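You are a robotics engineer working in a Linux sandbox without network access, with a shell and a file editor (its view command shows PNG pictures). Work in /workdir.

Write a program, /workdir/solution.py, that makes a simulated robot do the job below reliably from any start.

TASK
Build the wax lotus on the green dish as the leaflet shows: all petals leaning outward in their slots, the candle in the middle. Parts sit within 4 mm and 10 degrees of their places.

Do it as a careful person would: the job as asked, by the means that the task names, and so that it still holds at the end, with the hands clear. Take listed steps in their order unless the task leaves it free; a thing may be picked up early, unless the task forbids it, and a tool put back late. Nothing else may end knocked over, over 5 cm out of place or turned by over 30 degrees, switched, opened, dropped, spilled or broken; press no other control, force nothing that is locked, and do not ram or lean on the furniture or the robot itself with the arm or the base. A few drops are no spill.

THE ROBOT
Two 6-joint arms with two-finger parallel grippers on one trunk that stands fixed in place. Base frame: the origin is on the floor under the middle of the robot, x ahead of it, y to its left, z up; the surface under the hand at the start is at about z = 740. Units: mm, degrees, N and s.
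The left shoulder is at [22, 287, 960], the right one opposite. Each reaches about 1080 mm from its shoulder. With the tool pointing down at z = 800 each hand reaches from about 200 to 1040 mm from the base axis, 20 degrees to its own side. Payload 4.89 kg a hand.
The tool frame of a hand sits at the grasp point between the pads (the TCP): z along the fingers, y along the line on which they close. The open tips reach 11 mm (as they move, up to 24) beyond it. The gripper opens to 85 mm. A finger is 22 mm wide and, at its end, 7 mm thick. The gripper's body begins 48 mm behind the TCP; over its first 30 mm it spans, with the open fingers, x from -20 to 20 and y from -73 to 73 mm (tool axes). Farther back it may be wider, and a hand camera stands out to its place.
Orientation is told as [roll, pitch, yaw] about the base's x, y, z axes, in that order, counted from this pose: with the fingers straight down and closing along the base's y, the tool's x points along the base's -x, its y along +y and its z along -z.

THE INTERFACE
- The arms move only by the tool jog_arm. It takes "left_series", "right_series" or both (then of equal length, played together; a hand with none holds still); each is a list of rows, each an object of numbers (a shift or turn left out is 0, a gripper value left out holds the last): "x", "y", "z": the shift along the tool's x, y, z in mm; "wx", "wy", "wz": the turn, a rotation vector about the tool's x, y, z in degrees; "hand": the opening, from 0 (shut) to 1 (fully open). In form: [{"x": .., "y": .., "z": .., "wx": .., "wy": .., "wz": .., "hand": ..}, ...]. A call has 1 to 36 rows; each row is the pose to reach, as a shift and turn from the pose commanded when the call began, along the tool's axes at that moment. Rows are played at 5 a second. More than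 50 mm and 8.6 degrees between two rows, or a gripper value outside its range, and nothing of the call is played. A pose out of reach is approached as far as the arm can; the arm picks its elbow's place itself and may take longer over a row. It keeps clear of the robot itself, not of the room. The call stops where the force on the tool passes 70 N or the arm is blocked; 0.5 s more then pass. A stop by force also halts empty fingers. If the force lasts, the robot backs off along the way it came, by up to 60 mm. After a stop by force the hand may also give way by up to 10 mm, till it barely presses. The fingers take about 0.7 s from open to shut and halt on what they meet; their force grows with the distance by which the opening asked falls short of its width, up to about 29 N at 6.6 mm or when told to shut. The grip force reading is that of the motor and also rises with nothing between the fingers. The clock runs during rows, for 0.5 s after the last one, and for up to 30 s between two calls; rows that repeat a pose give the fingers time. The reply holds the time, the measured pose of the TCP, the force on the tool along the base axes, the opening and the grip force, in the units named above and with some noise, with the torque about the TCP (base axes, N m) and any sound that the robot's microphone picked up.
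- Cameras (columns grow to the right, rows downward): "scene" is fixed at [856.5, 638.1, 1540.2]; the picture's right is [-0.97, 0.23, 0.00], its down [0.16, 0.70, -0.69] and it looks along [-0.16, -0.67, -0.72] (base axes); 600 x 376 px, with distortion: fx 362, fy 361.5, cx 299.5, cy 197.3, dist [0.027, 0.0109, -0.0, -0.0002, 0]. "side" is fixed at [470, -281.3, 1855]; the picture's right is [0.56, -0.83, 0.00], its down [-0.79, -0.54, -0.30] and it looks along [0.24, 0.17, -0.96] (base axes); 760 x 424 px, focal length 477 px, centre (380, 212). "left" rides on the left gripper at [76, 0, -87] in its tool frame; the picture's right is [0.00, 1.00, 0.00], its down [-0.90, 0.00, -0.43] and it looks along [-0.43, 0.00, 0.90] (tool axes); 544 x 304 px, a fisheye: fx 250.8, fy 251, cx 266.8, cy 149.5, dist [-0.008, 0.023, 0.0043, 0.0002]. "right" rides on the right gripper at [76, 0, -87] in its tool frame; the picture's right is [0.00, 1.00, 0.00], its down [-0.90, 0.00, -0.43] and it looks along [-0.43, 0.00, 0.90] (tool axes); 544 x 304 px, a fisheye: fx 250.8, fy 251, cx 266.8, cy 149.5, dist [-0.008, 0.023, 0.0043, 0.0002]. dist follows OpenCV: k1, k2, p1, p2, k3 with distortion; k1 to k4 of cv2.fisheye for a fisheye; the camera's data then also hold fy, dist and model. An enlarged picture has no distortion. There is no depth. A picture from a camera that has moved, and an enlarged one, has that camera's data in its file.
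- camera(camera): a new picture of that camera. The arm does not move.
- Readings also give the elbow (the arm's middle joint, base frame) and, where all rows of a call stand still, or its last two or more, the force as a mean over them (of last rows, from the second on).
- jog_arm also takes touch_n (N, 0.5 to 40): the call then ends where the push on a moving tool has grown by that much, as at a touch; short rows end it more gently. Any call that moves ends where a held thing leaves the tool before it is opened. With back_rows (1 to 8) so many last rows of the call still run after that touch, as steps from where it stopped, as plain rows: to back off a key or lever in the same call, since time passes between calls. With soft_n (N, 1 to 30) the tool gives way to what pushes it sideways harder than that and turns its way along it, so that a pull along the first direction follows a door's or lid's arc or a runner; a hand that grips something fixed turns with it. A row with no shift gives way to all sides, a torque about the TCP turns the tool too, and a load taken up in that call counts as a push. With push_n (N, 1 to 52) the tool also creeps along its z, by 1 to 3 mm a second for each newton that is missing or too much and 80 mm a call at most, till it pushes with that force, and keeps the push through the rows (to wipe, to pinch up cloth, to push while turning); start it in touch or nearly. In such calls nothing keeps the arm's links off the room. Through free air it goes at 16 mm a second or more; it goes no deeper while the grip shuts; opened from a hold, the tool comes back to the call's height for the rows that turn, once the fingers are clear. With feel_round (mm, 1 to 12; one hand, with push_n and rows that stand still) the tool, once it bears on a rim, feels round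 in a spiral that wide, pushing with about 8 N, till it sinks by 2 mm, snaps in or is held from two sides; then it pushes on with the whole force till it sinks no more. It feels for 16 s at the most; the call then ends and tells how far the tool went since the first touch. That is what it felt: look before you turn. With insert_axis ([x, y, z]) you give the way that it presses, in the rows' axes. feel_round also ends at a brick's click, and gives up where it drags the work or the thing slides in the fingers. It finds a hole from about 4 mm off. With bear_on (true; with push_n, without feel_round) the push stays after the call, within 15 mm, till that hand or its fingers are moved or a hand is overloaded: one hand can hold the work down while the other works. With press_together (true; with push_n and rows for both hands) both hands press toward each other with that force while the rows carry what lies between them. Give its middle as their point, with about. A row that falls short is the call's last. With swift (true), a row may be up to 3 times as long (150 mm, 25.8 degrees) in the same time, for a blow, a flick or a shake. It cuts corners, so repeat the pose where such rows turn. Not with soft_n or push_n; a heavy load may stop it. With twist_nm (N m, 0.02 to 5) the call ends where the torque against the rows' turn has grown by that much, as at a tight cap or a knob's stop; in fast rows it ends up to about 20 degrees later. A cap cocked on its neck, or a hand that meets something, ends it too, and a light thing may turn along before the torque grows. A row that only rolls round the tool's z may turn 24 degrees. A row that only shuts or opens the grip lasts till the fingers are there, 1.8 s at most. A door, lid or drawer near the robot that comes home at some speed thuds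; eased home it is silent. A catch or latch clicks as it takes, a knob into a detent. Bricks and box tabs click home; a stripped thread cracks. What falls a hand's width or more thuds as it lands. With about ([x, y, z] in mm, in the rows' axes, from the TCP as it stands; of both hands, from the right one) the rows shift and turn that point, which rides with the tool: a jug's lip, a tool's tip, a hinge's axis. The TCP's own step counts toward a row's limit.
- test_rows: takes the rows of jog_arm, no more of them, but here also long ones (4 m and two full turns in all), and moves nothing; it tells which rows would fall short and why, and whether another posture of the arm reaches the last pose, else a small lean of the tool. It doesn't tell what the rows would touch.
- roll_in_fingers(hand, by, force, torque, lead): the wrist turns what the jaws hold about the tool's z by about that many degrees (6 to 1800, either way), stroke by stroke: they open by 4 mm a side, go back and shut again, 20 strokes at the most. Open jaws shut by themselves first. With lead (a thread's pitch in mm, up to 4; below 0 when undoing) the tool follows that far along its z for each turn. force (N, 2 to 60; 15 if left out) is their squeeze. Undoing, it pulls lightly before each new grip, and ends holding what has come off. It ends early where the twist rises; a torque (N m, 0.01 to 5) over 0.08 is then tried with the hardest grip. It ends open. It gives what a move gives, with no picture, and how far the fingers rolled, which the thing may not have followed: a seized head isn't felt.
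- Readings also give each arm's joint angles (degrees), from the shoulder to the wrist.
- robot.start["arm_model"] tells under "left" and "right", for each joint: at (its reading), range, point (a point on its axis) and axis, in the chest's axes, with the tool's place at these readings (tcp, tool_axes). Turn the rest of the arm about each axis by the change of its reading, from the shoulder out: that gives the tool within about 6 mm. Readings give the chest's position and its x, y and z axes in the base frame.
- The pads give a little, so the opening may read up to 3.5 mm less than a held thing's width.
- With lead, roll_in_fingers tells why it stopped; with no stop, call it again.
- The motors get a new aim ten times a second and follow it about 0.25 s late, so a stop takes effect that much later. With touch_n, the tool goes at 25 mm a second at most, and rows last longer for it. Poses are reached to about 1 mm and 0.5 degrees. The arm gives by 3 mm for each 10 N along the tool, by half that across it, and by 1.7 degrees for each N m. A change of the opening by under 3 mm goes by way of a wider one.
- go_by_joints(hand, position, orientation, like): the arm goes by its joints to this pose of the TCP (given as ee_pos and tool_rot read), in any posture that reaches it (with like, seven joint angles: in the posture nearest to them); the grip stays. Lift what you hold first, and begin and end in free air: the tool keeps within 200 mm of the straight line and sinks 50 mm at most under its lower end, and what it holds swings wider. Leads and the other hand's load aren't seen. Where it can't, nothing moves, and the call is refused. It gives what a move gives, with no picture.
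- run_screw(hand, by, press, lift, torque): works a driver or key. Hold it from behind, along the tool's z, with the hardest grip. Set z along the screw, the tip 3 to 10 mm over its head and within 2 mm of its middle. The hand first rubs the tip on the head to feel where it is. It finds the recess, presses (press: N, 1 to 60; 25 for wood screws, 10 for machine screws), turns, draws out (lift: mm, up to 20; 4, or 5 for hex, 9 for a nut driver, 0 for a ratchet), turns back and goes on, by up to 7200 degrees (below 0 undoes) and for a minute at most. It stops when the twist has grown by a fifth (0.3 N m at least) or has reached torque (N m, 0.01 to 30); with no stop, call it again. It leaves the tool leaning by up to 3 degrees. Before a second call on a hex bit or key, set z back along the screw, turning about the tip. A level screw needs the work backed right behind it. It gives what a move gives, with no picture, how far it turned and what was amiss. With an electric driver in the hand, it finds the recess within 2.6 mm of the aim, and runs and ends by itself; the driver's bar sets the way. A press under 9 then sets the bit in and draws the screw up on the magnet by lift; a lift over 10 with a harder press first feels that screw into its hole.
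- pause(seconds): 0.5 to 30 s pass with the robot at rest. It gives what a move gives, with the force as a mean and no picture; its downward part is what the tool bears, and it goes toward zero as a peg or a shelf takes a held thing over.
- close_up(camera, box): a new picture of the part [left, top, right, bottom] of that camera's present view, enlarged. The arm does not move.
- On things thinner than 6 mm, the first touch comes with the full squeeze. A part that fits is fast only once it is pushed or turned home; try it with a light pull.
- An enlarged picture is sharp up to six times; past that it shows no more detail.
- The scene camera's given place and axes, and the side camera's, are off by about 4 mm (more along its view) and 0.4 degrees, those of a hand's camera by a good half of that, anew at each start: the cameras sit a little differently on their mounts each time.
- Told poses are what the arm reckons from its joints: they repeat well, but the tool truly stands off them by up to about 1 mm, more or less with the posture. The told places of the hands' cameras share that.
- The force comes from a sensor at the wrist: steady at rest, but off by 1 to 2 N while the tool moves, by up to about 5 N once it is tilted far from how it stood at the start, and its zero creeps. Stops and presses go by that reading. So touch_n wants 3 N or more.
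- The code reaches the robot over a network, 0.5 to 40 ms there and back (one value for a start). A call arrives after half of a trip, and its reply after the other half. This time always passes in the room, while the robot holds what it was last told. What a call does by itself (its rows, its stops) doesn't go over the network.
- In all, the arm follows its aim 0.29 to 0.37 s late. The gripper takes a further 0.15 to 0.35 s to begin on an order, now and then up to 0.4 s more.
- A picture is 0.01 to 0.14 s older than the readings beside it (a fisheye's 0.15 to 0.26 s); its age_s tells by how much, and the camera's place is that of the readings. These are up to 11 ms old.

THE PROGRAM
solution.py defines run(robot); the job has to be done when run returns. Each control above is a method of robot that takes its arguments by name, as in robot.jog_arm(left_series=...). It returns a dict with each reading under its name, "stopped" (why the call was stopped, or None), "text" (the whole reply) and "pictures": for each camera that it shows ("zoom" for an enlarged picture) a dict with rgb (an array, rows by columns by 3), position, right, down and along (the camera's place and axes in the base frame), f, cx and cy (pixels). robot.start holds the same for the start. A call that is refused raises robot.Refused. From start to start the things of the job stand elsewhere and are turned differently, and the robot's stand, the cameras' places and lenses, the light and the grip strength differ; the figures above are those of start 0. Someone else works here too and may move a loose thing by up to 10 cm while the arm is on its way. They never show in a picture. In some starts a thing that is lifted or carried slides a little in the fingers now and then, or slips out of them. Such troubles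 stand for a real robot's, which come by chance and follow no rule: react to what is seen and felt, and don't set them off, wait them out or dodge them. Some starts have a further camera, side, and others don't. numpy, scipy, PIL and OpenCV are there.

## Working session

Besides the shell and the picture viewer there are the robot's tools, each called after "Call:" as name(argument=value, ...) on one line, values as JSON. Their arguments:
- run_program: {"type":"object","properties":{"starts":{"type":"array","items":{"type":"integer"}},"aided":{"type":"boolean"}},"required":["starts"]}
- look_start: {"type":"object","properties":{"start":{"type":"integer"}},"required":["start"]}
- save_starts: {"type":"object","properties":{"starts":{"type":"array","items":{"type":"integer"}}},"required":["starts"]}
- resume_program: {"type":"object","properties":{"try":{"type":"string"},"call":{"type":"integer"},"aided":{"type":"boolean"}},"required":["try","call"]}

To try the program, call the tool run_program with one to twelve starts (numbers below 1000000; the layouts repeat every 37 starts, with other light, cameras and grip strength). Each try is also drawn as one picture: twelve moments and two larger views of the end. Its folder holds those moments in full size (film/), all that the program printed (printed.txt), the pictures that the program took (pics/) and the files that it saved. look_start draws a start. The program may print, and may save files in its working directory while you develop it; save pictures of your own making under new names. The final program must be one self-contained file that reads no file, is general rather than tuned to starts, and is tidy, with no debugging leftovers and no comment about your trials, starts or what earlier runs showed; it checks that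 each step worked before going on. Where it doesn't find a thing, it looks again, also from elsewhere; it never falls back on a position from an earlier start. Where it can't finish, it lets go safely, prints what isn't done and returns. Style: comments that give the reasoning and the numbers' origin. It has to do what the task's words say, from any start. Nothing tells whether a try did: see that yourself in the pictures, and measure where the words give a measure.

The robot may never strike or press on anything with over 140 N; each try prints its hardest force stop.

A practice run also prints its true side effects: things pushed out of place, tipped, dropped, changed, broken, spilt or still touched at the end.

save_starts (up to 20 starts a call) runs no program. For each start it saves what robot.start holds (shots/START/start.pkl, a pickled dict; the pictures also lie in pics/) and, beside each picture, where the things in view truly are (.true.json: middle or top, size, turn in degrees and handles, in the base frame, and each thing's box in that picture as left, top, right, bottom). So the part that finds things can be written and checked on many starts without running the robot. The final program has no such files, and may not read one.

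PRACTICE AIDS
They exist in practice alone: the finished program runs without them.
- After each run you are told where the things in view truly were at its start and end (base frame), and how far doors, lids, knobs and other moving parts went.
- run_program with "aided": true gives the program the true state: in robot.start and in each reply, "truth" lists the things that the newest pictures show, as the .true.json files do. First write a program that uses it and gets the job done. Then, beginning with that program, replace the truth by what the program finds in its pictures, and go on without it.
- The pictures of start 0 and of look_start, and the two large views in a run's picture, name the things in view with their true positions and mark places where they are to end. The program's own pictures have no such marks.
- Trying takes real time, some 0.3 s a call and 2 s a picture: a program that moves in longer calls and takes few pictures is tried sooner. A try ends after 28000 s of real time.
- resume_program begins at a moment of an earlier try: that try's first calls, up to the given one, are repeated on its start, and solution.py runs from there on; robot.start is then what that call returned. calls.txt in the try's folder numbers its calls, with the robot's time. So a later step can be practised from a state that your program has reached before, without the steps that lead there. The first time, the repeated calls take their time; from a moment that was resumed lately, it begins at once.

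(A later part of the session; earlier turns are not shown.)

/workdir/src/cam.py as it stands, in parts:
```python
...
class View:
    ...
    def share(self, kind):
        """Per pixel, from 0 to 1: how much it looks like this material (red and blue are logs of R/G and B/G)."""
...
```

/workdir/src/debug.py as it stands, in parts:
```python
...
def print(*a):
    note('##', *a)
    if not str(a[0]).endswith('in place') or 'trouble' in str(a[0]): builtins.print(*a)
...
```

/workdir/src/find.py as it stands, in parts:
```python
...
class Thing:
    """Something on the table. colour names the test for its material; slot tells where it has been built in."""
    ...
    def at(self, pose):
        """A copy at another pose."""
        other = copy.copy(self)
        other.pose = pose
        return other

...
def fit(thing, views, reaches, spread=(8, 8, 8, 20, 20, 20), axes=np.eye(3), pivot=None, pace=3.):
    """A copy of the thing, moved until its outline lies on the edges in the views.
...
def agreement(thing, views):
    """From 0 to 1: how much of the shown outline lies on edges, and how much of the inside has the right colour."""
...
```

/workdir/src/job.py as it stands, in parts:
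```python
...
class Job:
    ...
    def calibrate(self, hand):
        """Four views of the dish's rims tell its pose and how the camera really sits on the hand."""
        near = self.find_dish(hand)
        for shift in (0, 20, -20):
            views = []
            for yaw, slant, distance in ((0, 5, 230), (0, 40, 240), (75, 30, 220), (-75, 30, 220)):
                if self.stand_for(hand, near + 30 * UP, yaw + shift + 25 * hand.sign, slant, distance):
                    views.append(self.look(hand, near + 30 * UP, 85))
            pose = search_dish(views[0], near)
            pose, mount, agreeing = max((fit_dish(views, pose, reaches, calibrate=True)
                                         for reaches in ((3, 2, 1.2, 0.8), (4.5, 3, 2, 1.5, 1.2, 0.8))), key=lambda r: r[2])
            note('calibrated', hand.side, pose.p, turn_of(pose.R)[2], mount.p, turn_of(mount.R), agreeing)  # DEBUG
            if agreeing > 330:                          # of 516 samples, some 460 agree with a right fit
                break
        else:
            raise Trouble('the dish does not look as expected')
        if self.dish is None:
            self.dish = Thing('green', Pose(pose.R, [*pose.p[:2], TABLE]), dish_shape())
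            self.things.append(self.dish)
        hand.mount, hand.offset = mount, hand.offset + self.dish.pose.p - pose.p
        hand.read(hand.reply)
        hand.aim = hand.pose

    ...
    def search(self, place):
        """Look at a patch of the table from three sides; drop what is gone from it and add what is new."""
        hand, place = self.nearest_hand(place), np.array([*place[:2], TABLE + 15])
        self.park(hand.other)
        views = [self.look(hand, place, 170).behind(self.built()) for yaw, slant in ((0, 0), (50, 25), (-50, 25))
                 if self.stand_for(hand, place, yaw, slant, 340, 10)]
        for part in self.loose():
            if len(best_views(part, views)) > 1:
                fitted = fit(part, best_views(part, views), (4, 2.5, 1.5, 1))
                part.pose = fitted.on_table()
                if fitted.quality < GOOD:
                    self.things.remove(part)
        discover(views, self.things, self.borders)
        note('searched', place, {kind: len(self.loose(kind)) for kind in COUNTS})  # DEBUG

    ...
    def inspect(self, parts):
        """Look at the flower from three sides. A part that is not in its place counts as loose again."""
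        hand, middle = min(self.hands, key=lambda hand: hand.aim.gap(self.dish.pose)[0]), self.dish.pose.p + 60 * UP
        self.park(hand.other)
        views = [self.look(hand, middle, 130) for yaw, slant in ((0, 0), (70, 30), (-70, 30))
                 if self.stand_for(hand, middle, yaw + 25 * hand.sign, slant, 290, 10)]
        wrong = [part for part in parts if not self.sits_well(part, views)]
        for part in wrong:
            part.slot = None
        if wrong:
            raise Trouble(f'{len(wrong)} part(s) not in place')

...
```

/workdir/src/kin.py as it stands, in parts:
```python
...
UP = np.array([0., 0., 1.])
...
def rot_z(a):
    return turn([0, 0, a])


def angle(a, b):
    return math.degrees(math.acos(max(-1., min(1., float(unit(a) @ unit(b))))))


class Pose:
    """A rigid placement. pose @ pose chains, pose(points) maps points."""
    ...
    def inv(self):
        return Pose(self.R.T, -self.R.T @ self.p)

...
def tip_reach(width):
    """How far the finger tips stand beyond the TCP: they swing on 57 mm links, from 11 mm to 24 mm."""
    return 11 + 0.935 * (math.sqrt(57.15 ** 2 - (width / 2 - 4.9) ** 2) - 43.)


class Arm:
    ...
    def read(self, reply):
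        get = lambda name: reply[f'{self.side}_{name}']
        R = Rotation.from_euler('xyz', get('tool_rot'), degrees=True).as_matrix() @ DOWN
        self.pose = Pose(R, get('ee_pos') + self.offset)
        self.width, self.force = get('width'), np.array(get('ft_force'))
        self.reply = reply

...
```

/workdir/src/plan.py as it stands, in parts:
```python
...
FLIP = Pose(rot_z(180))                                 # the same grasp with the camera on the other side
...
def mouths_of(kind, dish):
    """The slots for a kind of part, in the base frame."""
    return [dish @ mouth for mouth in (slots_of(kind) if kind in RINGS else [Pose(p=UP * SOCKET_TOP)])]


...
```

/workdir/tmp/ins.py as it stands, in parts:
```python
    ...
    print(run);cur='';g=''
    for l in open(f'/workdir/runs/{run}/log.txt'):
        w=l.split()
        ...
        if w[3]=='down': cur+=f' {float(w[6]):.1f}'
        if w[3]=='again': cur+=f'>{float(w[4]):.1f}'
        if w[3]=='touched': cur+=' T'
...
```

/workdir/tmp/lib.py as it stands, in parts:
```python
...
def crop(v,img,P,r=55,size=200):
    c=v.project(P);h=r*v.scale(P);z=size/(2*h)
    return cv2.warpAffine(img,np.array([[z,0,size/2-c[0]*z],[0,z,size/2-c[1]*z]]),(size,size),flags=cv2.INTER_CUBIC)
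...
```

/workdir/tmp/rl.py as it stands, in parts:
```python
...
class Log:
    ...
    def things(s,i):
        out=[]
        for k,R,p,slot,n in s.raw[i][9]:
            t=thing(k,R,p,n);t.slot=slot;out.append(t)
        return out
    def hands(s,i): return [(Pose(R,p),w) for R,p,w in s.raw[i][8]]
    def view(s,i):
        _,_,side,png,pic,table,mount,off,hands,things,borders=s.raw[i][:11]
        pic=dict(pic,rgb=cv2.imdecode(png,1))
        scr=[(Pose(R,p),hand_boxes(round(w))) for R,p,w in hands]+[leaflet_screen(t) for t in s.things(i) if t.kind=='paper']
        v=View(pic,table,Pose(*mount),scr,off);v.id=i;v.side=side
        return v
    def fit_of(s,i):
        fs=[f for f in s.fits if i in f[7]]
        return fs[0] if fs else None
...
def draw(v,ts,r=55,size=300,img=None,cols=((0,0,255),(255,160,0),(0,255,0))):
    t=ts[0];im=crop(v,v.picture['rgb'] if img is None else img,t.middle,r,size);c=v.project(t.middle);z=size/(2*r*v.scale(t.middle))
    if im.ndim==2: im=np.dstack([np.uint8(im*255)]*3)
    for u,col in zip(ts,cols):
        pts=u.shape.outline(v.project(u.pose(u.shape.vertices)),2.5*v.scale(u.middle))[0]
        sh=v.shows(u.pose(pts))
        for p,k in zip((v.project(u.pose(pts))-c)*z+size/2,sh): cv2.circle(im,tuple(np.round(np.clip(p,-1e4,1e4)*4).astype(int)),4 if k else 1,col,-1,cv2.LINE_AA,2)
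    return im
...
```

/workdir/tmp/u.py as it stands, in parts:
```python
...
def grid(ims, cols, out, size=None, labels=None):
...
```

```bash
cd /workdir && cat > tmp/ep.py <<'E'
# one line per episode:  python tmp/ep.py RUN [all] [from to]
import sys,re
run=sys.argv[1];ALL='all' in sys.argv;rng=[int(a) for a in sys.argv[2:] if a.isdigit()] or [0,99999]
num=lambda s:[float(x) for x in re.findall(r'-?\d+\.?\d*',s)]
cur='';last='';rep=0
def flush():
    global cur,last,rep
    if cur and (ALL or '!' in cur or 'drag' in cur or 'draw' in cur or cur.count(' d')>1): print(cur[:330])
    cur=''
for l in open(f'/workdir/runs/{run}/log.txt'):
    w=l.split()
    if len(w)<4 or not re.match(r'c\d+$',w[2]) or not rng[0]<=int(w[2][1:])<=rng[1]: continue
    k=w[3];rest=l.split(k,1)[1].strip();V=lambda:re.search(r'views \[(\d+)',l).group(1)
    if not cur: cur=w[2]
    if k=='found': cur+=f' F{w[4][0]}{w[6][1:]}v{V()}'
    elif k=='pick':
        n=num(rest);m=re.search(r'\] (\w)\w+ (\w+) cost (\S+) tilt (\d+)\S* theta (\d+)',l);cur+=f' ({n[0]:.0f},{n[1]:.0f},{n[2]:.0f}) {m[1].upper()} {m[2]} {m[3]} t{m[4]}/{m[5]}'
    elif k=='closed': cur+=f' [{w[4]} {float(w[5]):.0f} w{float(w[6]):.0f}]'
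    elif k=='held':
        n=num(l.split('moved')[1]);cur+=f' H{w[6][1:]}v{V()}'
        if max(map(abs,n[:3]))>5 or max(map(abs,n[3:6]))>8: cur+=f'({sum(x*x for x in n[:3])**.5:.0f}mm {sum(x*x for x in n[3:6])**.5:.0f}deg)'
    elif k=='meeting': cur+=f' M{w[4]}'
    elif k=='slot': cur+=f' S{w[4]}:{w[5]}'
    elif k=='down': cur+=f' d{float(w[6]):.1f}'
    elif k=='again': cur+=f'>{float(w[4]):.1f}'
    elif k=='seated': cur+=f' seat{w[6][1:]}v{V()}'
    elif k=='searched': cur+=' srch'+''.join(re.findall(r': (\d)',l))
    elif k=='put': cur+=f' put{float(w[-1]):.0f}'
    elif k in('dish','aim','calibrated'): pass
    elif k=='##':
        if 'trouble' in l: cur+=' !'+rest[9:60];flush()
        elif 'in place' in l: cur+=' OK'+w[6];flush()
        elif 'laying' in l or 'drawing' in l: 
            if ' ' in cur: flush()
            cur=w[2]+' '+w[4][:4]
        else: cur+=' '+rest[:60]
    else: cur+=' '+('!' if k in('SOUND','STOP') else '')+k+' '+re.sub(r'\s+',' ',rest)[:60]
flush()
E
python tmp/ep.py 014_start1; echo; python tmp/ep.py 014_start3
```

```text
c47 layi Fw.87v22 (858,28,746) L edges 0.58 t4/80 [edges 0 w6] !the grasp on the white part failed
c206 layi Fr.88v64 (684,114,756) L side 2.43 t10/67 [side 0 w3] put15 Fr.00v66 !the red part is not where it was
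c231 srch0651 !SOUND ['heard: thud'] found {'red': 0, 'pink': 6, 'white': 5, 'candle': 1} srch1651
c430 Fp.96v127 (791,-504,748) R edges 4.42 t8/70 [edges -0 w43] H.78v129 M1.73 !STOP stopped in row 8 (right hand): the held thing left the tool; !SOUND ['heard: thud'] !stopped in row 8 (right hand): the held thing left 
c567 draw Fw.82v167 Fw.92v169 (850,-360,754) R collar 7.45 t15/90 [collar 0 w15] M0.59 H.77v171 [tip 1 w6] H.65v173 S3:0.12 H.51v175 d12.6 seat.73v176 OK18
c602 draw Fw.91v177 drag [ 899.9 -322. 745.2] [40. 0. 0.] [ 0.3 -0. -0.1] dragged [40.3 -0.5 -7.2] [1. 0.4 3.8] srch0011
c618 draw Fw.87v182 drag [ 902.8 -322.2 744.8] [40. 0. 0.] [ 0.2 -0.2 0.2] dragged [40. 0.2 -7. ] [1. 0.1 3.4] srch0011
c633 draw Fw.87v187 drag [ 905.5 -322.2 745.3] [ 37.6 -13.7 0. ] [ 0.5 0.1 -1. ] dragged [ 37.5 -13.5 -8. ] [-0.7 0.3 4.9] srch0011
c648 draw Fw.89v192 drag [ 905.9 -322.9 745.5] [40. 0. 0.] [-0.1 -0.1 0.6] dragged [39.3 0.2 -6.6] [-0.1 1. 3.3] srch0011
c663 draw Fw.85v197 drag [ 907.7 -322. 744.9] [ 37.6 -13.7 0. ] [ 0.1 -0.4 -0.8] dragged [ 37.7 -13.5 -7.9] [2.4 0.5 2.1] srch0011
c678 draw Fw.85v202 drag [ 909.3 -323.1 745. ] [ 37.6 -13.7 0. ] [-0.3 -0.1 -0.4] dragged [ 37.5 -13.8 -7.7] [ 2.1 -0.3 2. ] srch0011 Fw.85v207 (911,-324,746) R edges 8.68 t10/80 [edges -0 w4] !the grasp on the white part failed
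c709 draw Fw.94v212 drag [ 893.9 -324.5 745. ] [40. 0. 0.] [-0.2 -0. -0.3] dragged [40. 0.3 -7.7] [0.1 1.5 3.3] srch0011
c724 draw Fw.90v217 drag [ 893.2 -323.8 745.1] [40. 0. 0.] [ 0.2 -0.2 -0.4] dragged [40.4 0.2 -7.9] [-0.1 0.2 3.2] srch0011
c739 draw Fw.93v222 drag [ 893.1 -323.2 745. ] [40. 0. 0.] [-0.3 0.2 -0.2] dragged [39.3 -0.2 -7.7] [0. 1.3 3. ] srch0011
c754 draw Fw.90v227 drag [ 893.3 -321.8 744.5] [40. 0. 0.] [ 0.5 -0.2 -0.1] dragged [39.8 -0.2 -7.5] [1.4 1. 3.1] srch0011
c769 draw Fw.93v232 drag [ 896.6 -320.8 745.6] [40. 0. 0.] [ 0.3 0. -0.5] dragged [39.7 0. -7.9] [0.4 0.9 3.1] srch0011
c784 draw Fw.92v237 drag [ 896.3 -319.6 744.5] [40. 0. 0.] [0.1 0.4 0.1] dragged [39.6 -0.2 -7.1] [1.1 0.6 2.6] srch0011
c799 draw Fw.88v242 drag [ 898.2 -319.3 744.1] [40. 0. 0.] [-0.2 -0.2 0.3] dragged [40.2 -0.3 -6.8] [0.2 1.4 3.3] srch0011
c814 draw Fw.88v247 drag [ 902.6 -319. 744.2] [40. 0. 0.] [-0. -0.4 0.3] dragged [39.6 0.2 -7. ] [2.5 1.6 2.4] srch0011
c829 draw Fw.88v252 drag [ 908.1 -319.2 744.3] [ 37.6 -13.7 0. ] [0.3 0.3 0.7] dragged [ 38. -13.3 -6.7] [1.8 0.6 3. ] srch0011 Fw.84v257 (910,-320,745) R edges 11.10 t10/80 [edges -0 w5] !the grasp on the white part failed
c860 draw Fw.88v262 drag [ 901.1 -317.4 744.1] [40. 0. 0.] [0.2 0.1 0.6] dragged [39.6 -0.3 -6.8] [0.4 0. 4.6] srch0011
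c875 draw Fw.92v267 drag [ 902.4 -317.9 745. ] [40. 0. 0.] [ 0.2 -0.2 -0.7] dragged [39.8 -0. -7.8] [1.9 0.2 2.4] srch0011
c890 draw Fw.87v272 drag [ 908.2 -317.4 744.6] [ 37.6 -13.7 0. ] [-0.1 -0. -0.3] dragged [ 37.9 -13.6 -7.3] [0.7 0.3 2.6] srch0011 Fw.84v277 !no grasp for the white part
c916 srch0011 Fw.87v282 (911,-319,745) R edges 12.51 t10/80 [edges 0 w4] !the grasp on the white part failed
c932 draw Fw.83v287 drag [ 903.4 -317.8 744.9] [40. 0. 0.] [-0.2 0.4 0.1] dragged [40. 0.3 -7.2] [1.5 0.2 3. ] srch0011
c947 draw Fw.85v292 drag [ 903.7 -317.8 745.3] [40. 0. 0.] [-0.6 0.2 -0.2] dragged [39.9 0. -7.4] [0.4 0.6 1.2] srch0011
c962 draw Fw.86v297 drag [ 908.2 -318.7 746.1] [ 37.6 -13.7 0. ] [ 0. -0.5 -1.6] dragged [ 37.4 -13.8 -7.4] [1. 0. 0.4] srch0011
c977 draw Fw.87v302 drag [ 910.4 -320.2 746.1] [ 37.6 -13.7 0. ] [ 0.2 0. -1.5] dragged [ 37.6 -13.8 -7.2] [ 1.1 -0.1 1.2] srch0011 Fw.89v307 (912,-322,745) R collar 9.78 t12/70 [collar 0 w16] M0.90 H.54v309(4mm 14deg) M0.87 H.71v311 [tip 0 w5] H.60v313 Minf !no way to pass the white part over

c430 Fw.91v118 (935,-406,745) R edges 4.10 t1/80 [edges 0 w32] H.81v120 M2.04 H.52v121 [tip 1 w6] H.57v123 S1:0.28 H.40v125 !the white part is not seen in the hand
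c457 put5 srch0031 srch0031 Fw.90v132 (522,87,744) L edges 4.15 t0/80 [edges -0 w32] H.71v134 M2.84 H.48v135 M2.37 H.54v137 [tip -0 w6] H.65v139 S1:0.23 H.42v141 d1.1>1.2 H.49v142 d0.2 H.40v143 !the white part is not seen in the hand
c518 put4 srch0031 srch0031 Fw.92v150 (526,55,745) L edges 4.11 t1/80 [edges -0 w31] H.71v152 M2.63 H.57v153 [tip -0 w6] H.57v155 S1:0.30 H.60v157 d4.4>4.5 H.51v158 d11.7 seat.60v159 OK17
c573 Fw.93v160 (522,-434,745) R edges 4.10 t1/80 [edges 0 w32] H.81v162 M1.90 H.67v163 [tip -0 w6] H.57v165 S3:0.13 H.50v167 d3.9>3.9 H.52v168 d5.4>5.5 H.54v169 d5.3>6.8 H.55v170(11mm 12deg) d3.1>3.1 H.52v171(11mm 11deg) d12.3 seat.72v172 OK18
c616 layi Fw.94v173 (916,-316,745) R edges 3.55 t7/80 [edges -0 w7] !the grasp on the white part failed
c633 draw Fw.94v178 drag [ 909.8 -317.7 744.7] [40. 0. 0.] [ 0. -0.3 0.7] dragged [39.5 0.3 -7. ] [-2.8 -0.4 2.4] srch0011
c648 draw Fw.95v183 drag [ 908.8 -318.2 745. ] [40. 0. 0.] [0.5 0.4 1. ] dragged [40. 0.6 -7.1] [-2.1 -0.7 4.7] srch0011
c663 draw Fw.94v188 drag [ 907.8 -318.1 744.6] [40. 0. 0.] [ 0.3 -0.3 0.7] dragged [40. 0.3 -7. ] [-2.7 -0.2 3.5] srch0011
c678 draw Fw.94v193 drag [ 907.7 -318.3 744.6] [40. 0. 0.] [-0. 0.1 1.3] dragged [40.1 0.5 -6.6] [-2.3 -0.3 3.1] srch0011
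c693 draw Fw.88v198 drag [ 906.5 -318.8 744.4] [40. 0. 0.] [ 0.4 -0.4 0. ] dragged [40. -0.5 -7.3] [-1.7 -0.1 2.9] srch0011
c708 layi Fw.86v203 !no grasp for the white part
c719 draw Fw.93v208 drag [ 914.6 -318.6 744.7] [37.6 13.7 0. ] [ 0.2 -0.5 0.9] dragged [38.1 13.8 -6.8] [-2.4 -1.1 2.8] srch0011 Fw.96v213 (923,-314,745) R edges 5.37 t1/80 [edges 0 w32] H.84v215 M1.22 H.55v216(8mm 8deg) M1.50 H.64v218 [tip 0 w6] H.62v220 S4:0.80 H.40v222(12mm 15deg) !the white part is not seen in the hand
c773 put4 srch0011 srch0011 Fw.94v229 (529,35,745) R edges 4.10 t1/80 [edges 0 w32] H.81v231 M2.71 H.56v232 M1.99 H.71v234 [tip 0 w6] H.58v236 S4:0.08 H.36v238(12mm 11deg) !the white part is not seen in the hand
c825 put5 srch0011 srch0011 Fw.93v245 (525,31,745) R edges 4.12 t1/80 [edges 0 w32] H.76v247 M2.66 H.65v248 M2.00 H.58v250 [tip 0 w6] H.52v252 S4:0.23 H.36v254 !the white part is not seen in the hand
c880 put7 srch0011 srch0011 Fw.92v261 (527,33,744) R edges 4.11 t0/80 [edges 0 w32] H.84v263 M2.48 H.72v264 [tip -0 w6] H.54v266 S4:0.06 H.33v268(9mm 10deg) !the white part is not seen in the hand
c927 put7 srch0011 srch0011 Fw.93v275 (524,32,744) R edges 4.12 t0/80 [edges 0 w32] H.79v277 Minf !no way to pass the white part over
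c957 put2 srch0011 srch0011 Fw.92v284 (522,47,745) R edges 4.14 t1/80 [edges -0 w32] H.78v286 M2.43 H.64v287 M2.15 H.62v289 [tip 0 w5] H.59v291(5mm 4deg) S4:0.22 H.38v293(11mm 10deg) !the white part is not seen in the hand
c1064 Fc.67v310 (876,-105,785) R top 0.01 t0/0 [top 1 w22] H.83v311(9mm 4deg) S0:0.01 H.81v312 d7.9>8.1 H.72v313 d7.0>8.0 H.67v314 d4.2>5.0 H.74v315 d6.5>6.8 H.73v316 d5.2>6.9 H.76v317 d5.7>6.8 H.74v318 d3.8>3.9 H.78v319 d7.4>7.4 H.74v320 !the candle part does not go into its slot
c1111 put15 srch0001 srch0001 Fc.65v327 (521,-134,787) L top 0.01 t0/0 [top -1 w22] H.81v329 S0:0.00 H.76v330 touched on the way down -7.32 d-7.1 H.71v331 d-2.8 H.68v332 d-0.6 H.66v333 d-1.3 H.64v334 d3.0>15.4 seat.82v335 seat.72v336 OK20
```

```bash
cd /workdir && python tmp/ep.py 014_start9 | head -24; python tmp/ep.py 014_start0 all 960 2000
```

```text
c93 layi Fw.95v31 !no grasp for the white part
c232 Fr.87v65 (775,418,752) L edges 1.63 t13/30 [edges -0 w50] H.96v67 S1:1.55 H.86v68 d3.2>4.8 H.83v69 d11.6 seat.80v70 OK7
c250 layi Fr.85v71 (813,106,757) L side 2.38 t7/67 [side -1 w4] put6 Fr.94v73 (472,13,752) R collar 8.55 t18/61 [collar 0 w17] M3.21 H.95v75(2mm 18deg) [edges -0 w50] H.79v77 S3:2.30 H.83v79 d1.4>1.4 H.81v80 d11.9 seat.97v81 OK8
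c325 Fp.96v87 (662,-369,759) R collar 5.27 t3/60 [collar 0 w16] !STOP stopped in row 7 (right hand): the held thing left the tool; !stopped in row 7 (right hand): the held thing left 
c526 Fw.68v141 (857,-248,745) R collar 6.07 t25/80 [collar -1 w15] M0.16 !STOP stopped in row 8 (right hand): the held thing left the tool; !SOUND ['heard: thud'] !stopped in row 8 (right hand): the held thing left 
c617 Fw.88v166 (573,-413,745) R edges 4.13 t1/80 [edges -0 w31] H.70v168 M2.64 H.60v169 [tip -0 w5] H.52v171 S3:0.25 H.33v173(10mm 9deg) !the white part is not seen in the hand
c695 Fw.91v189 (440,374,744) L edges 4.10 t0/80 [edges 0 w32] H.68v191 M1.65 H.48v192 [tip 0 w6] H.59v194 S4:0.13 H.41v196 d1.9>2.0 H.47v197 d-2.5 H.46v198(14mm 16deg) d2.4>2.6 H.49v199(13mm 14deg) d14.6 seat.30v200 seat.15v201 !1 part(s) not in place
c746 srch0011 Fw.31v207 !the white part is not where it was
c757 draw Fw.84v212 drag [709.7 -76.5 789.7] [-6.9 39.4 0. ] [ 0.2 -0.5 -4.4] dragged [ -7.3 39. -18.3] [-0.2 -0.8 4.9] srch0011
c772 draw Fw.84v217 drag [707.9 -74.9 788.1] [-6.9 39.4 0. ] [ 0.7 0. -12.1] dragged [ -7. 39.6 -13.6] [-0.6 -0.2 3.9] srch0011
c787 draw Fw.87v222 drag [705.8 -71.7 785.6] [ 20. -34.6 0. ] [ 0.2 -0.3 0.8] dragged [ 19.4 -32.1 11.8] [-3.6 7.8 4.4] srch3311
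c804 draw Fw.80v227 drag [712.1 -87.1 786.4] [ 30.6 -25.7 0. ] [ 0.2 0.2 -0.3] dragged [ 29.4 -23.3 1.2] [-5.1 5.7 4.2] srch9411
c819 draw Fw.08v232 !the white part is not where it was
c830 draw Fw.09v237 !the white part is not where it was
c841 draw Fw.09v242 !the white part is not where it was
c852 draw Fw.11v247 !the white part is not where it was
c863 draw Fw.11v252 !the white part is not where it was
c874 draw Fw.09v257 !the white part is not where it was
c885 draw Fw.09v262 !the white part is not where it was
c896 draw Fw.11v267 !the white part is not where it was
c907 draw Fw.09v272 !the white part is not where it was
c918 draw Fw.10v277 !the white part is not where it was
c929 draw Fw.17v282 !the white part is not where it was
c940 draw Fw.09v287 !the white part is not where it was
c960 d1.8>2.8 H.73v273 d-0.1 H.71v274 d-0.6 H.65v275 d2.8>3.5 H.72v276 d-2.5 H.76v277 d1.1>2.7 H.72v278 d-3.6 H.79v279 !the candle part does not go into its slot
c987 put21 srch0001 srch0001 Fc.67v286 (519,-185,786) L top 0.01 t0/0 [top 1 w22] H.74v288 S0:0.00 H.74v289 d9.6>9.6 H.56v290(6mm 5deg) d-3.7 H.63v291 d15.2 seat.77v292 seat.71v293 OK20
c1040 seat.92v296 seat.97v296 seat.94v296 seat.92v296 seat.92v296 seat.97v296 seat.97v296 seat.95v296 seat.93v296 seat.93v296 seat.95v296 seat.94v296 seat.94v296 seat.75v296 seat.68v296 seat.77v296 seat.70v296 seat.94v296 seat.74v296 seat.74v296 the lotus is built
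```

```bash
cd /workdir && cat > tmp/a.py <<'E'
from rl import *
ims=[];labs=[]
L=Log('014_start0')
for i,kind,idx in ((29,'red',(1,2)),(40,'red',(4,5)),(55,'red',(6,7)),(140,'white',(0,1,2)),(196,'white',(0,)),(196,'candle',(0,)),(145,'candle',(0,))):
    v=L.view(i);D=L.things(i)[0].pose
    for k in idx:
        c=mouths_of(kind,D)[k].p
        im=crop(v,v.picture['rgb'],c,13 if kind!='candle' else 19,320).astype(float)
        lo,hi=np.percentile(im[...,1],[1,97]);im=np.uint8(np.clip((im-lo*.8)/(hi-lo*.8),0,1)**.7*255)
        ims.append(im);labs.append(f'{i} {kind}{k} {angle(v.pose.p-c,UP):.0f}')
grid(ims,4,'tmp/o.png',labels=labs)
E
python tmp/a.py
```

```text
(no output)
```

View /workdir/tmp/o.png

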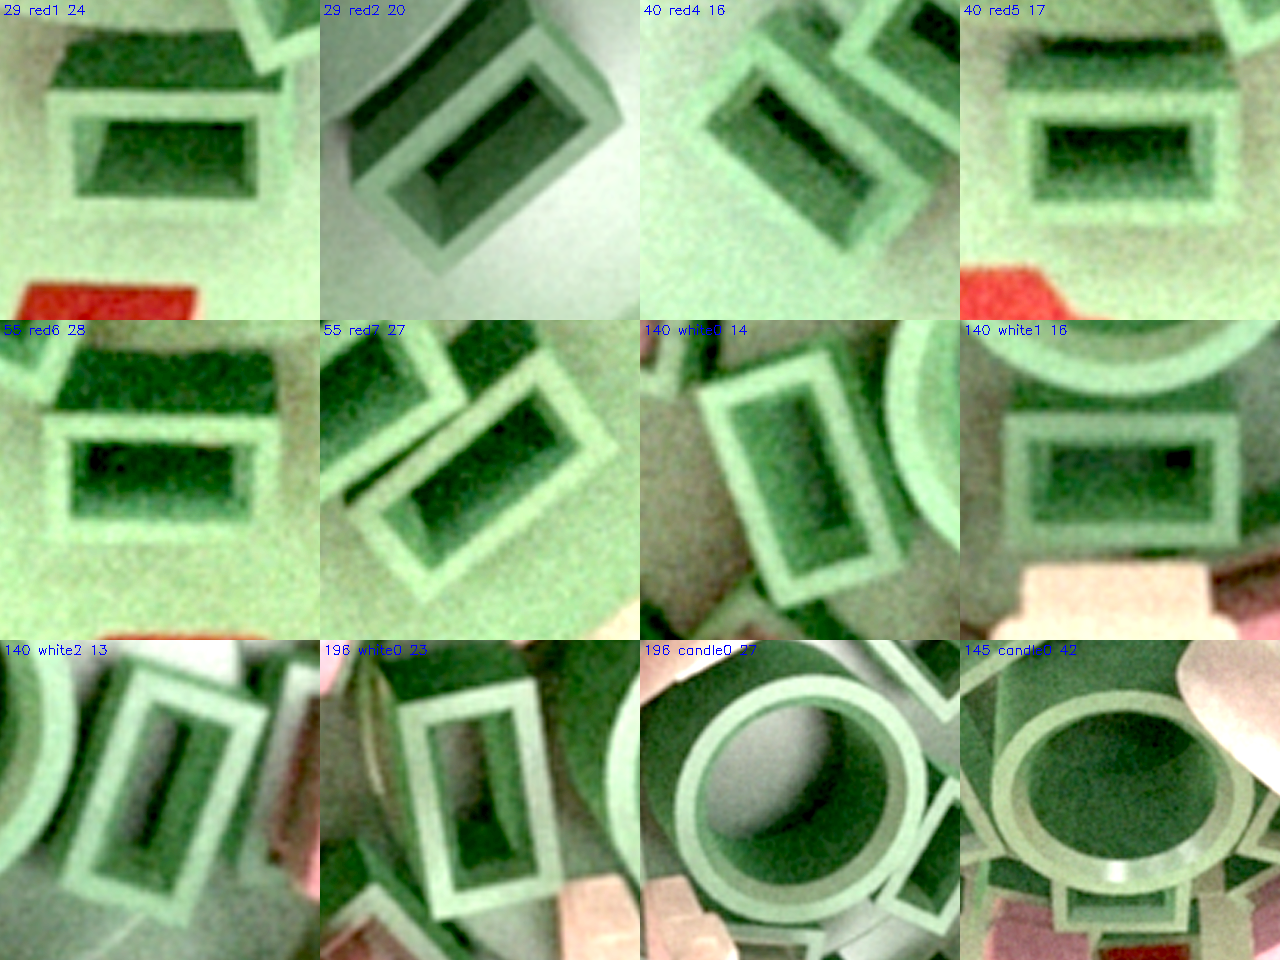

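```bash
cd /workdir && ls -la --time-style=full-iso runs/014_start*/{log.txt,calls.txt,solution.py,film.png} | awk '{print $5,$7,$9}'; head -5 runs/014_start0/calls.txt; python - <<'E'
import re
for s in (0,1,3,9):
    L=[l.split() for l in open(f'/workdir/runs/014_start{s}/log.txt') if re.match(r'\s*\d+\s+\d+ c\d+',l)]
    print(s,L[-1][:3])
E
ls runs/014_start0/pics | wc -l; du -sh runs/014_start0
```

```text
21620 00:00:00.000000000 runs/014_start0/calls.txt
1445163 00:00:00.000000000 runs/014_start0/film.png
43980 22:18:08.696568312 runs/014_start0/log.txt
103426 21:21:02.469970431 runs/014_start0/solution.py
23054 00:00:00.000000000 runs/014_start1/calls.txt
1503799 00:00:00.000000000 runs/014_start1/film.png
37521 22:13:29.868106622 runs/014_start1/log.txt
103426 21:21:04.812065676 runs/014_start1/solution.py
24509 00:00:00.000000000 runs/014_start3/calls.txt
1473403 00:00:00.000000000 runs/014_start3/film.png
43841 22:22:11.972083175 runs/014_start3/log.txt
103426 21:21:03.416079078 runs/014_start3/solution.py
24928 00:00:00.000000000 runs/014_start9/calls.txt
1505049 00:00:00.000000000 runs/014_start9/film.png
40150 22:35:21.868047702 runs/014_start9/log.txt
103426 21:21:03.545359411 runs/014_start9/solution.py
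1 3.1 s jog_arm
2 6.1 s jog_arm
3 6.1 s close_up
4 8.7 s jog_arm
5 8.7 s close_up
0 ['2249', '3425', 'c1041']
1 ['2339', '3144', 'c1105']
3 ['2549', '3667', 'c1171']
9 ['3018', '4457', 'c1187']
606
249M	runs/014_start0
```

```bash
cd /workdir && N=1 R=60 python tmp/rl.py 014_start1 22 23 177 178 207 208 307 308 014_start3 173 174 178 179 014_start1 64 65 66 67
```

```text
(no output)
```

View /workdir/tmp/o.png

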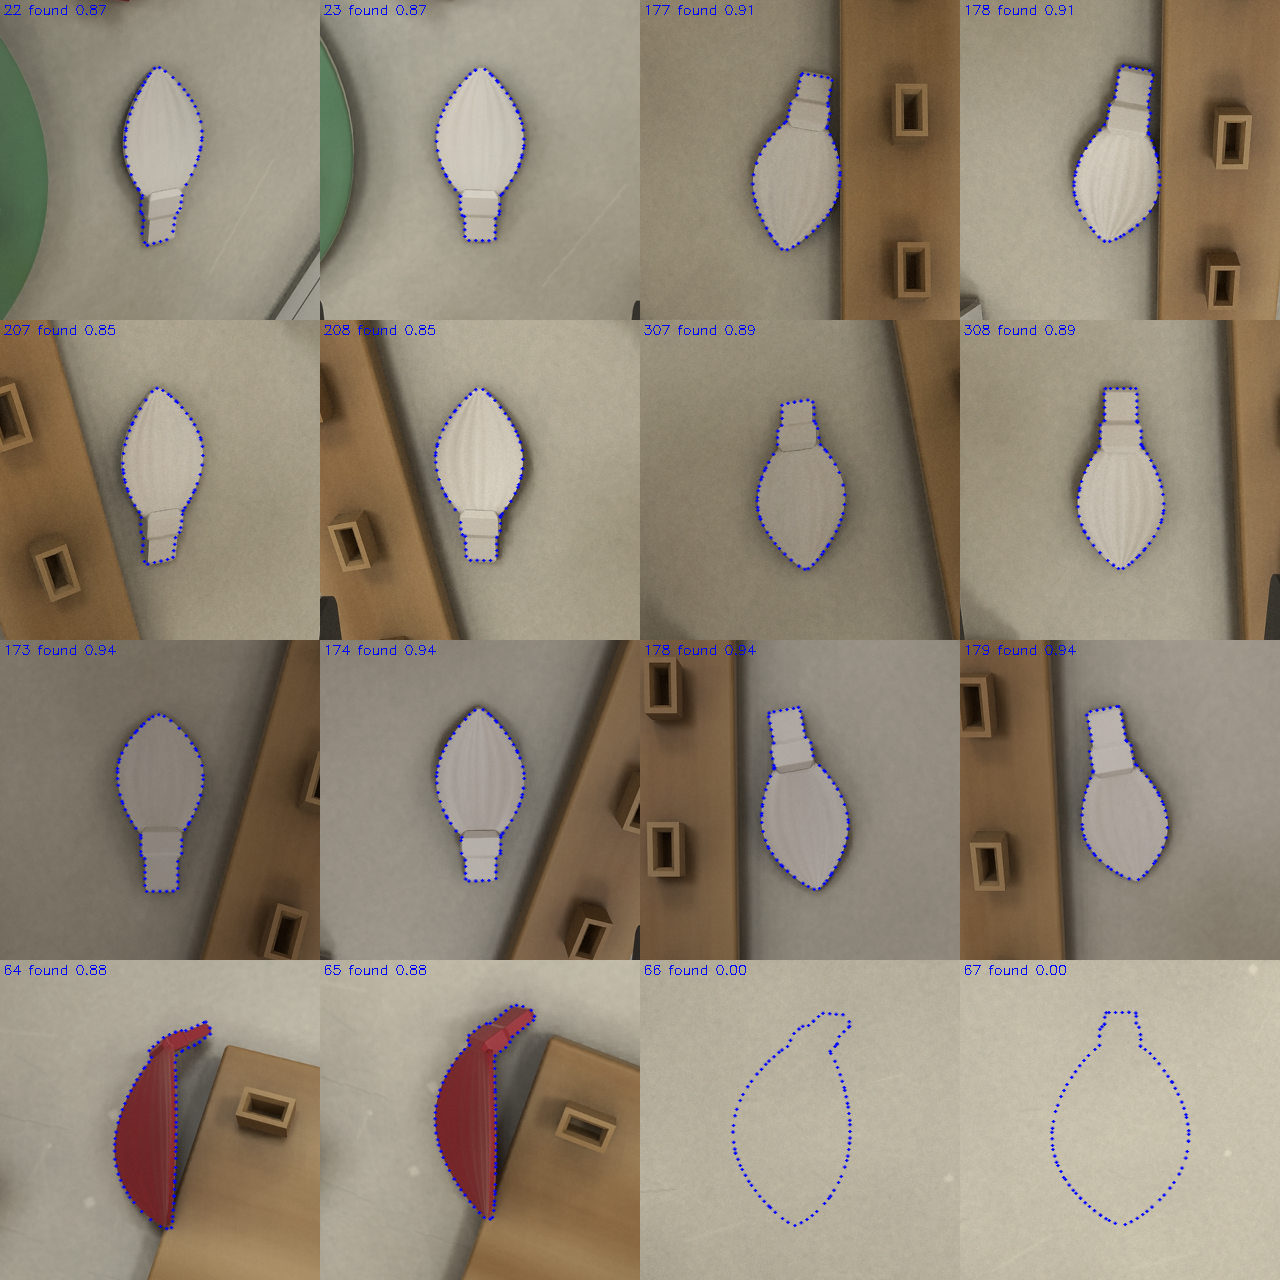

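```bash
cd /workdir && cat > tmp/a.py <<'E'
from rl import *
import re,copy
# joint fit (in tool frame) of the views after a tip pinch
out=[];ims=[];labs=[]
for run in ('014_start0','014_start1','014_start3','014_start9'):
    L=Log(run);lines=open(f'runs/{run}/log.txt').read().split('\n')
    for n,l in enumerate(lines):
        if 'closed tip' in l:
            hs=[x for x in lines[n+1:n+6] if ' held ' in x][:2]
            ids=[int(a) for x in hs for a in re.search(r'views \[(.*?)\]',x).group(1).split(',')]
            if len(ids)!=3: continue
            f=L.fit_of(ids[0]);kind=f[2];V=[L.view(i) for i in ids];k=int(V[0].side=='left')
            H0,w=L.hands(ids[0])[k];H2=L.hands(ids[2])[k][0]
            v=V[2];T=H0@H2.inv();v.share('white');v.share('pale');v.pose=v.mounted=T@v.pose;v.screens=[(T@p,b) for p,b in v.screens]
            V=[V[0],V[2],V[1]]
            t=Thing(kind,Pose(*f[5]));t.colour=f[3];pads=H0@Pose(p=[0,0,tip_reach(w)-7])
            best=None
            for dy in (-2,0,2):
              for dz in (-5,5):
                s=t.at(pads@Pose(rot_z(dz),[0,dy,0])@pads.inv()@t.pose)
                r=fit(s,V,(4,2.5,1.5,1,.7),(3,3,3,6,6,8,1.5,1.5,1.5),pads.R,pads.p);r.last=V[-1].pose
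                if best is None or r.quality>best.quality: best=r
            V[-1].pose=best.last
            G=best.pose.inv()@H0;G0=t.pose.inv()@H0
            flip=G.R[1,1]<0
            if flip: G=G@FLIP;G0=G0@FLIP
            d=G0.inv()@G;tipc=G([0,0,tip_reach(w)-9])
            print(run[-1],ids[0],kind,'flip',int(flip),'w',w,'q %.2f'%best.quality,[round(agreement(best,[v]),2) for v in V],'close',G.R[:,1]*10,'nom',G0.R[:,1]*10,'theta %.0f'%math.degrees(math.asin(G.R[0,2])),'spot',tipc,'nom',G0([0,0,tip_reach(w)-9]),'slack',best.last.p-V[-1].mounted.p)
            if len(ims)<24 and kind=='white' and n%2: ims+=[draw(v,[best],40,213) for v in V];labs+=[v.id for v in V]
grid(ims,6,'tmp/o.png',labels=labs)
E
timeout 550 python -u tmp/a.py
```

```text
0 120 pink flip 0 w 5.6 q 0.76 [np.float64(0.68), np.float64(0.6), np.float64(0.88)] close [-0.2  7.7 -6.3] nom [-0.   7.8 -6.2] theta 0 spot [-0.4 29.3 63.3] nom [ 0.  30.4 61.3] slack [ 0.7 -0.5 -0.2]
0 172 white flip 1 w 5.6 q 0.54 [np.float64(0.52), np.float64(0.36), np.float64(0.68)] close [-0.8  9.9 -1.5] nom [-0.   9.8 -1.8] theta -2 spot [ 1.5  6.9 59.4] nom [-0.  10.3 57.7] slack [-1.7 -2.   1.3]
0 194 white flip 1 w 5.2 q 0.54 [np.float64(0.31), np.float64(0.46), np.float64(0.74)] close [ 0.9  9.8 -2. ] nom [-0.   9.8 -1.8] theta -1 spot [ 1.2 11.6 57.9] nom [-0.  10.3 57.7] slack [0.4 2.3 3.3]
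0 205 white flip 1 w 5.6 q 0.54 [np.float64(0.44), np.float64(0.36), np.float64(0.8)] close [ 0.1  9.9 -1.5] nom [-0.   9.8 -1.8] theta -32 spot [ 2.   8.8 58.8] nom [-0.  10.3 57.7] slack [-1.4 -1.7  1.4]
0 214 white flip 1 w 6.0 q 0.48 [np.float64(0.3), np.float64(0.43), np.float64(0.65)] close [ 0.3  9.8 -1.9] nom [-0.   9.8 -1.8] theta -0 spot [-2.1 10.4 58.1] nom [ 0.  10.3 57.7] slack [ 2.3 -5.9  1.8]
0 228 white flip 1 w 5.6 q 0.49 [np.float64(0.29), np.float64(0.49), np.float64(0.65)] close [ 0.6  9.8 -1.8] nom [-0.   9.8 -1.8] theta -4 spot [-0.7 10.5 58.1] nom [-0.  10.3 57.7] slack [ 1.6 -2.7  1.9]
1 154 white flip 1 w 5.6 q 0.46 [np.float64(0.39), np.float64(0.32), np.float64(0.6)] close [-0.5  9.7 -2.2] nom [-0.   9.8 -1.8] theta 2 spot [ 0.3 11.8 59.1] nom [-0.  10.3 57.7] slack [ 0.3 -1.3 -0.4]
1 163 white flip 0 w 6.0 q 0.63 [np.float64(0.57), np.float64(0.56), np.float64(0.72)] close [ 0.8  9.8 -1.8] nom [-0.   9.8 -1.8] theta -0 spot [-1.   8.8 58.6] nom [ 0.  10.3 57.7] slack [ 1.  -2.  -0.4]
1 173 white flip 0 w 5.6 q 0.59 [np.float64(0.44), np.float64(0.49), np.float64(0.73)] close [-0.8  9.7 -2.3] nom [-0.   9.8 -1.8] theta 0 spot [ 0.4 13.  59. ] nom [-0.  10.3 57.7] slack [-1.7 -2.8  0.1]
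1 326 white flip 1 w 5.6 q 0.52 [np.float64(0.47), np.float64(0.34), np.float64(0.7)] close [-0.1  9.9 -1.5] nom [-0.   9.8 -1.8] theta -18 spot [ 2.4  8.9 58.9] nom [-0.  10.3 57.7] slack [1.1 2.7 1.3]
3 101 pink flip 0 w 5.6 q 0.80 [np.float64(0.89), np.float64(0.43), np.float64(0.94)] close [ 0.2  7.8 -6.3] nom [-0.   7.8 -6.2] theta 0 spot [ 0. 30. 61.] nom [ 0.  30.4 61.3] slack [-0.2 -0.5  0.7]
3 123 white flip 0 w 6.0 q 0.55 [np.float64(0.5), np.float64(0.44), np.float64(0.66)] close [-0.1  9.9 -1.7] nom [-0.   9.8 -1.8] theta 15 spot [-1.1 10.9 59.5] nom [ 0.  10.3 57.7] slack [-0.   0.3  1.9]
3 139 white flip 1 w 5.6 q 0.54 [np.float64(0.31), np.float64(0.36), np.float64(0.73)] close [ 0.6  9.8 -2.1] nom [-0.   9.8 -1.8] theta 14 spot [ 1.9 12.  58.5] nom [ 0.  10.3 57.7] slack [1.  0.  1.8]
3 155 white flip 1 w 6.0 q 0.55 [np.float64(0.39), np.float64(0.48), np.float64(0.76)] close [-0.1  9.9 -1.7] nom [-0.   9.8 -1.8] theta -18 spot [-0.9  9.9 59.4] nom [-0.  10.3 57.7] slack [-1.2  1.5  1.7]
3 165 white flip 0 w 6.0 q 0.51 [np.float64(0.53), np.float64(0.3), np.float64(0.65)] close [-0.   9.8 -1.9] nom [-0.   9.8 -1.8] theta -1 spot [ 0.6 10.6 57.8] nom [ 0.  10.3 57.7] slack [-0.4 -0.1  0.8]
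3 220 white flip 0 w 5.6 q 0.55 [np.float64(0.39), np.float64(0.4), np.float64(0.64)] close [ 0.1  9.9 -1.5] nom [-0.   9.8 -1.8] theta -30 spot [ 0.5  9.1 58.1] nom [-0.  10.3 57.7] slack [0.9 0.9 0.1]
3 236 white flip 0 w 6.0 q 0.50 [np.float64(0.57), np.float64(0.24), np.float64(0.62)] close [-0.   9.8 -1.7] nom [-0.   9.8 -1.8] theta -0 spot [ 0.1 10.2 58.2] nom [ 0.  10.3 57.7] slack [-0.1 -0.4  0.7]
3 252 white flip 0 w 5.6 q 0.45 [np.float64(0.28), np.float64(0.33), np.float64(0.61)] close [ 0.3  9.8 -2.1] nom [-0.   9.8 -1.8] theta -15 spot [ 1.6 10.7 57.2] nom [-0.  10.3 57.7] slack [-0.4  0.4  0.6]
3 266 white flip 0 w 6.0 q 0.52 [np.float64(0.58), np.float64(0.24), np.float64(0.66)] close [-0.3  9.8 -1.8] nom [-0.   9.8 -1.8] theta 0 spot [ 0.2 10.5 57.7] nom [-0.  10.3 57.7] slack [-0.2 -0.5  0.4]
3 291 white flip 0 w 5.2 q 0.46 [np.float64(0.38), np.float64(0.23), np.float64(0.58)] close [ 0.2  9.9 -1.3] nom [-0.   9.8 -1.8] theta -15 spot [ 0.4  9.2 59.6] nom [-0.  10.3 57.7] slack [-0.3 -0.2  0.1]
3 305 white flip 1 w 6.4 q 0.70 [np.float64(0.56), np.float64(0.61), np.float64(0.85)] close [-0.5  9.8 -1.8] nom [-0.   9.8 -1.8] theta 1 spot [-1.4  8.4 54.8] nom [ 0.  10.3 57.7] slack [0.3 0.9 0.2]
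9 108 pink flip 0 w 5.6 q 0.89 [np.float64(0.85), np.float64(0.77), np.float64(0.95)] close [-0.2  7.7 -6.4] nom [-0.   7.8 -6.2] theta 0 spot [ 0.  30.7 62.7] nom [-0.  30.4 61.3] slack [-0.1 -1.  -0.5]
9 122 pink flip 0 w 5.6 q 0.68 [np.float64(0.81), np.float64(0.21), np.float64(0.9)] close [-0.2  7.8 -6.3] nom [-0.   7.8 -6.2] theta -0 spot [-0.3 30.6 62.4] nom [ 0.  30.4 61.3] slack [ 0.2 -1.7 -0.3]
9 162 white flip 0 w 5.2 q 0.56 [np.float64(0.45), np.float64(0.61), np.float64(0.57)] close [-1.4  9.7 -2. ] nom [-0.   9.8 -1.8] theta -14 spot [-1.2 12.3 57.4] nom [-0.  10.3 57.7] slack [ 0.4 -3.2  1.7]
9 171 white flip 0 w 5.2 q 0.47 [np.float64(0.31), np.float64(0.32), np.float64(0.62)] close [ 0.   9.8 -1.8] nom [-0.   9.8 -1.8] theta -14 spot [-2.3 11.3 57.4] nom [-0.  10.3 57.7] slack [ 1.2 -2.   2.4]
9 185 white flip 1 w 5.6 q 0.56 [np.float64(0.32), np.float64(0.61), np.float64(0.71)] close [ 0.4  9.7 -2.3] nom [-0.   9.8 -1.8] theta -1 spot [ 1.  11.6 59.4] nom [ 0.  10.3 57.7] slack [1.2 3.5 1.7]
9 194 white flip 1 w 5.6 q 0.62 [np.float64(0.53), np.float64(0.61), np.float64(0.67)] close [-1.1  9.8 -1.7] nom [-0.   9.8 -1.8] theta -1 spot [ 0.2  6.8 57.2] nom [-0.  10.3 57.7] slack [1.  1.6 1.4]
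```

View /workdir/tmp/o.png

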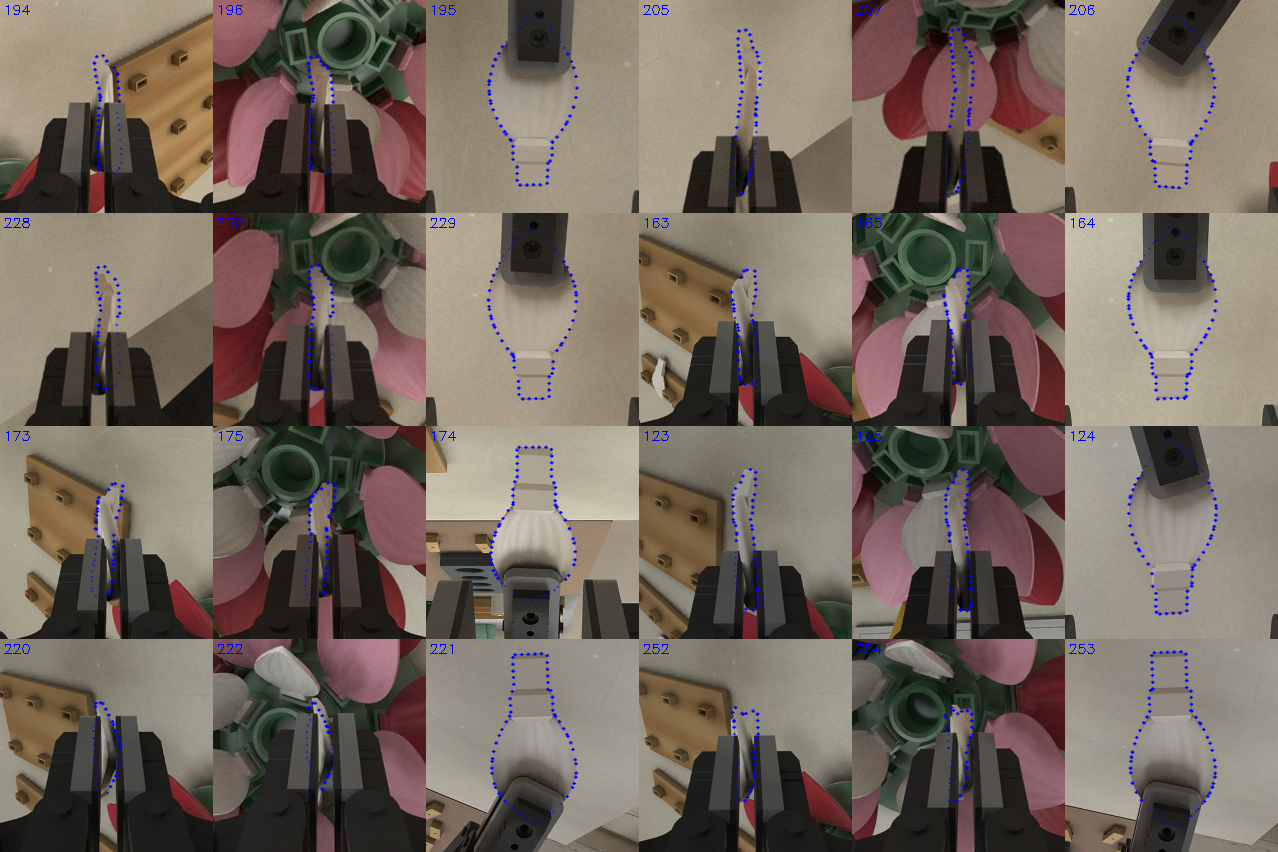

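```bash
cd /workdir && R=60 python tmp/rl.py 014_start0 232 233 234 235 236 250 251 292 293 294 295 290
```

```text
(no output)
```

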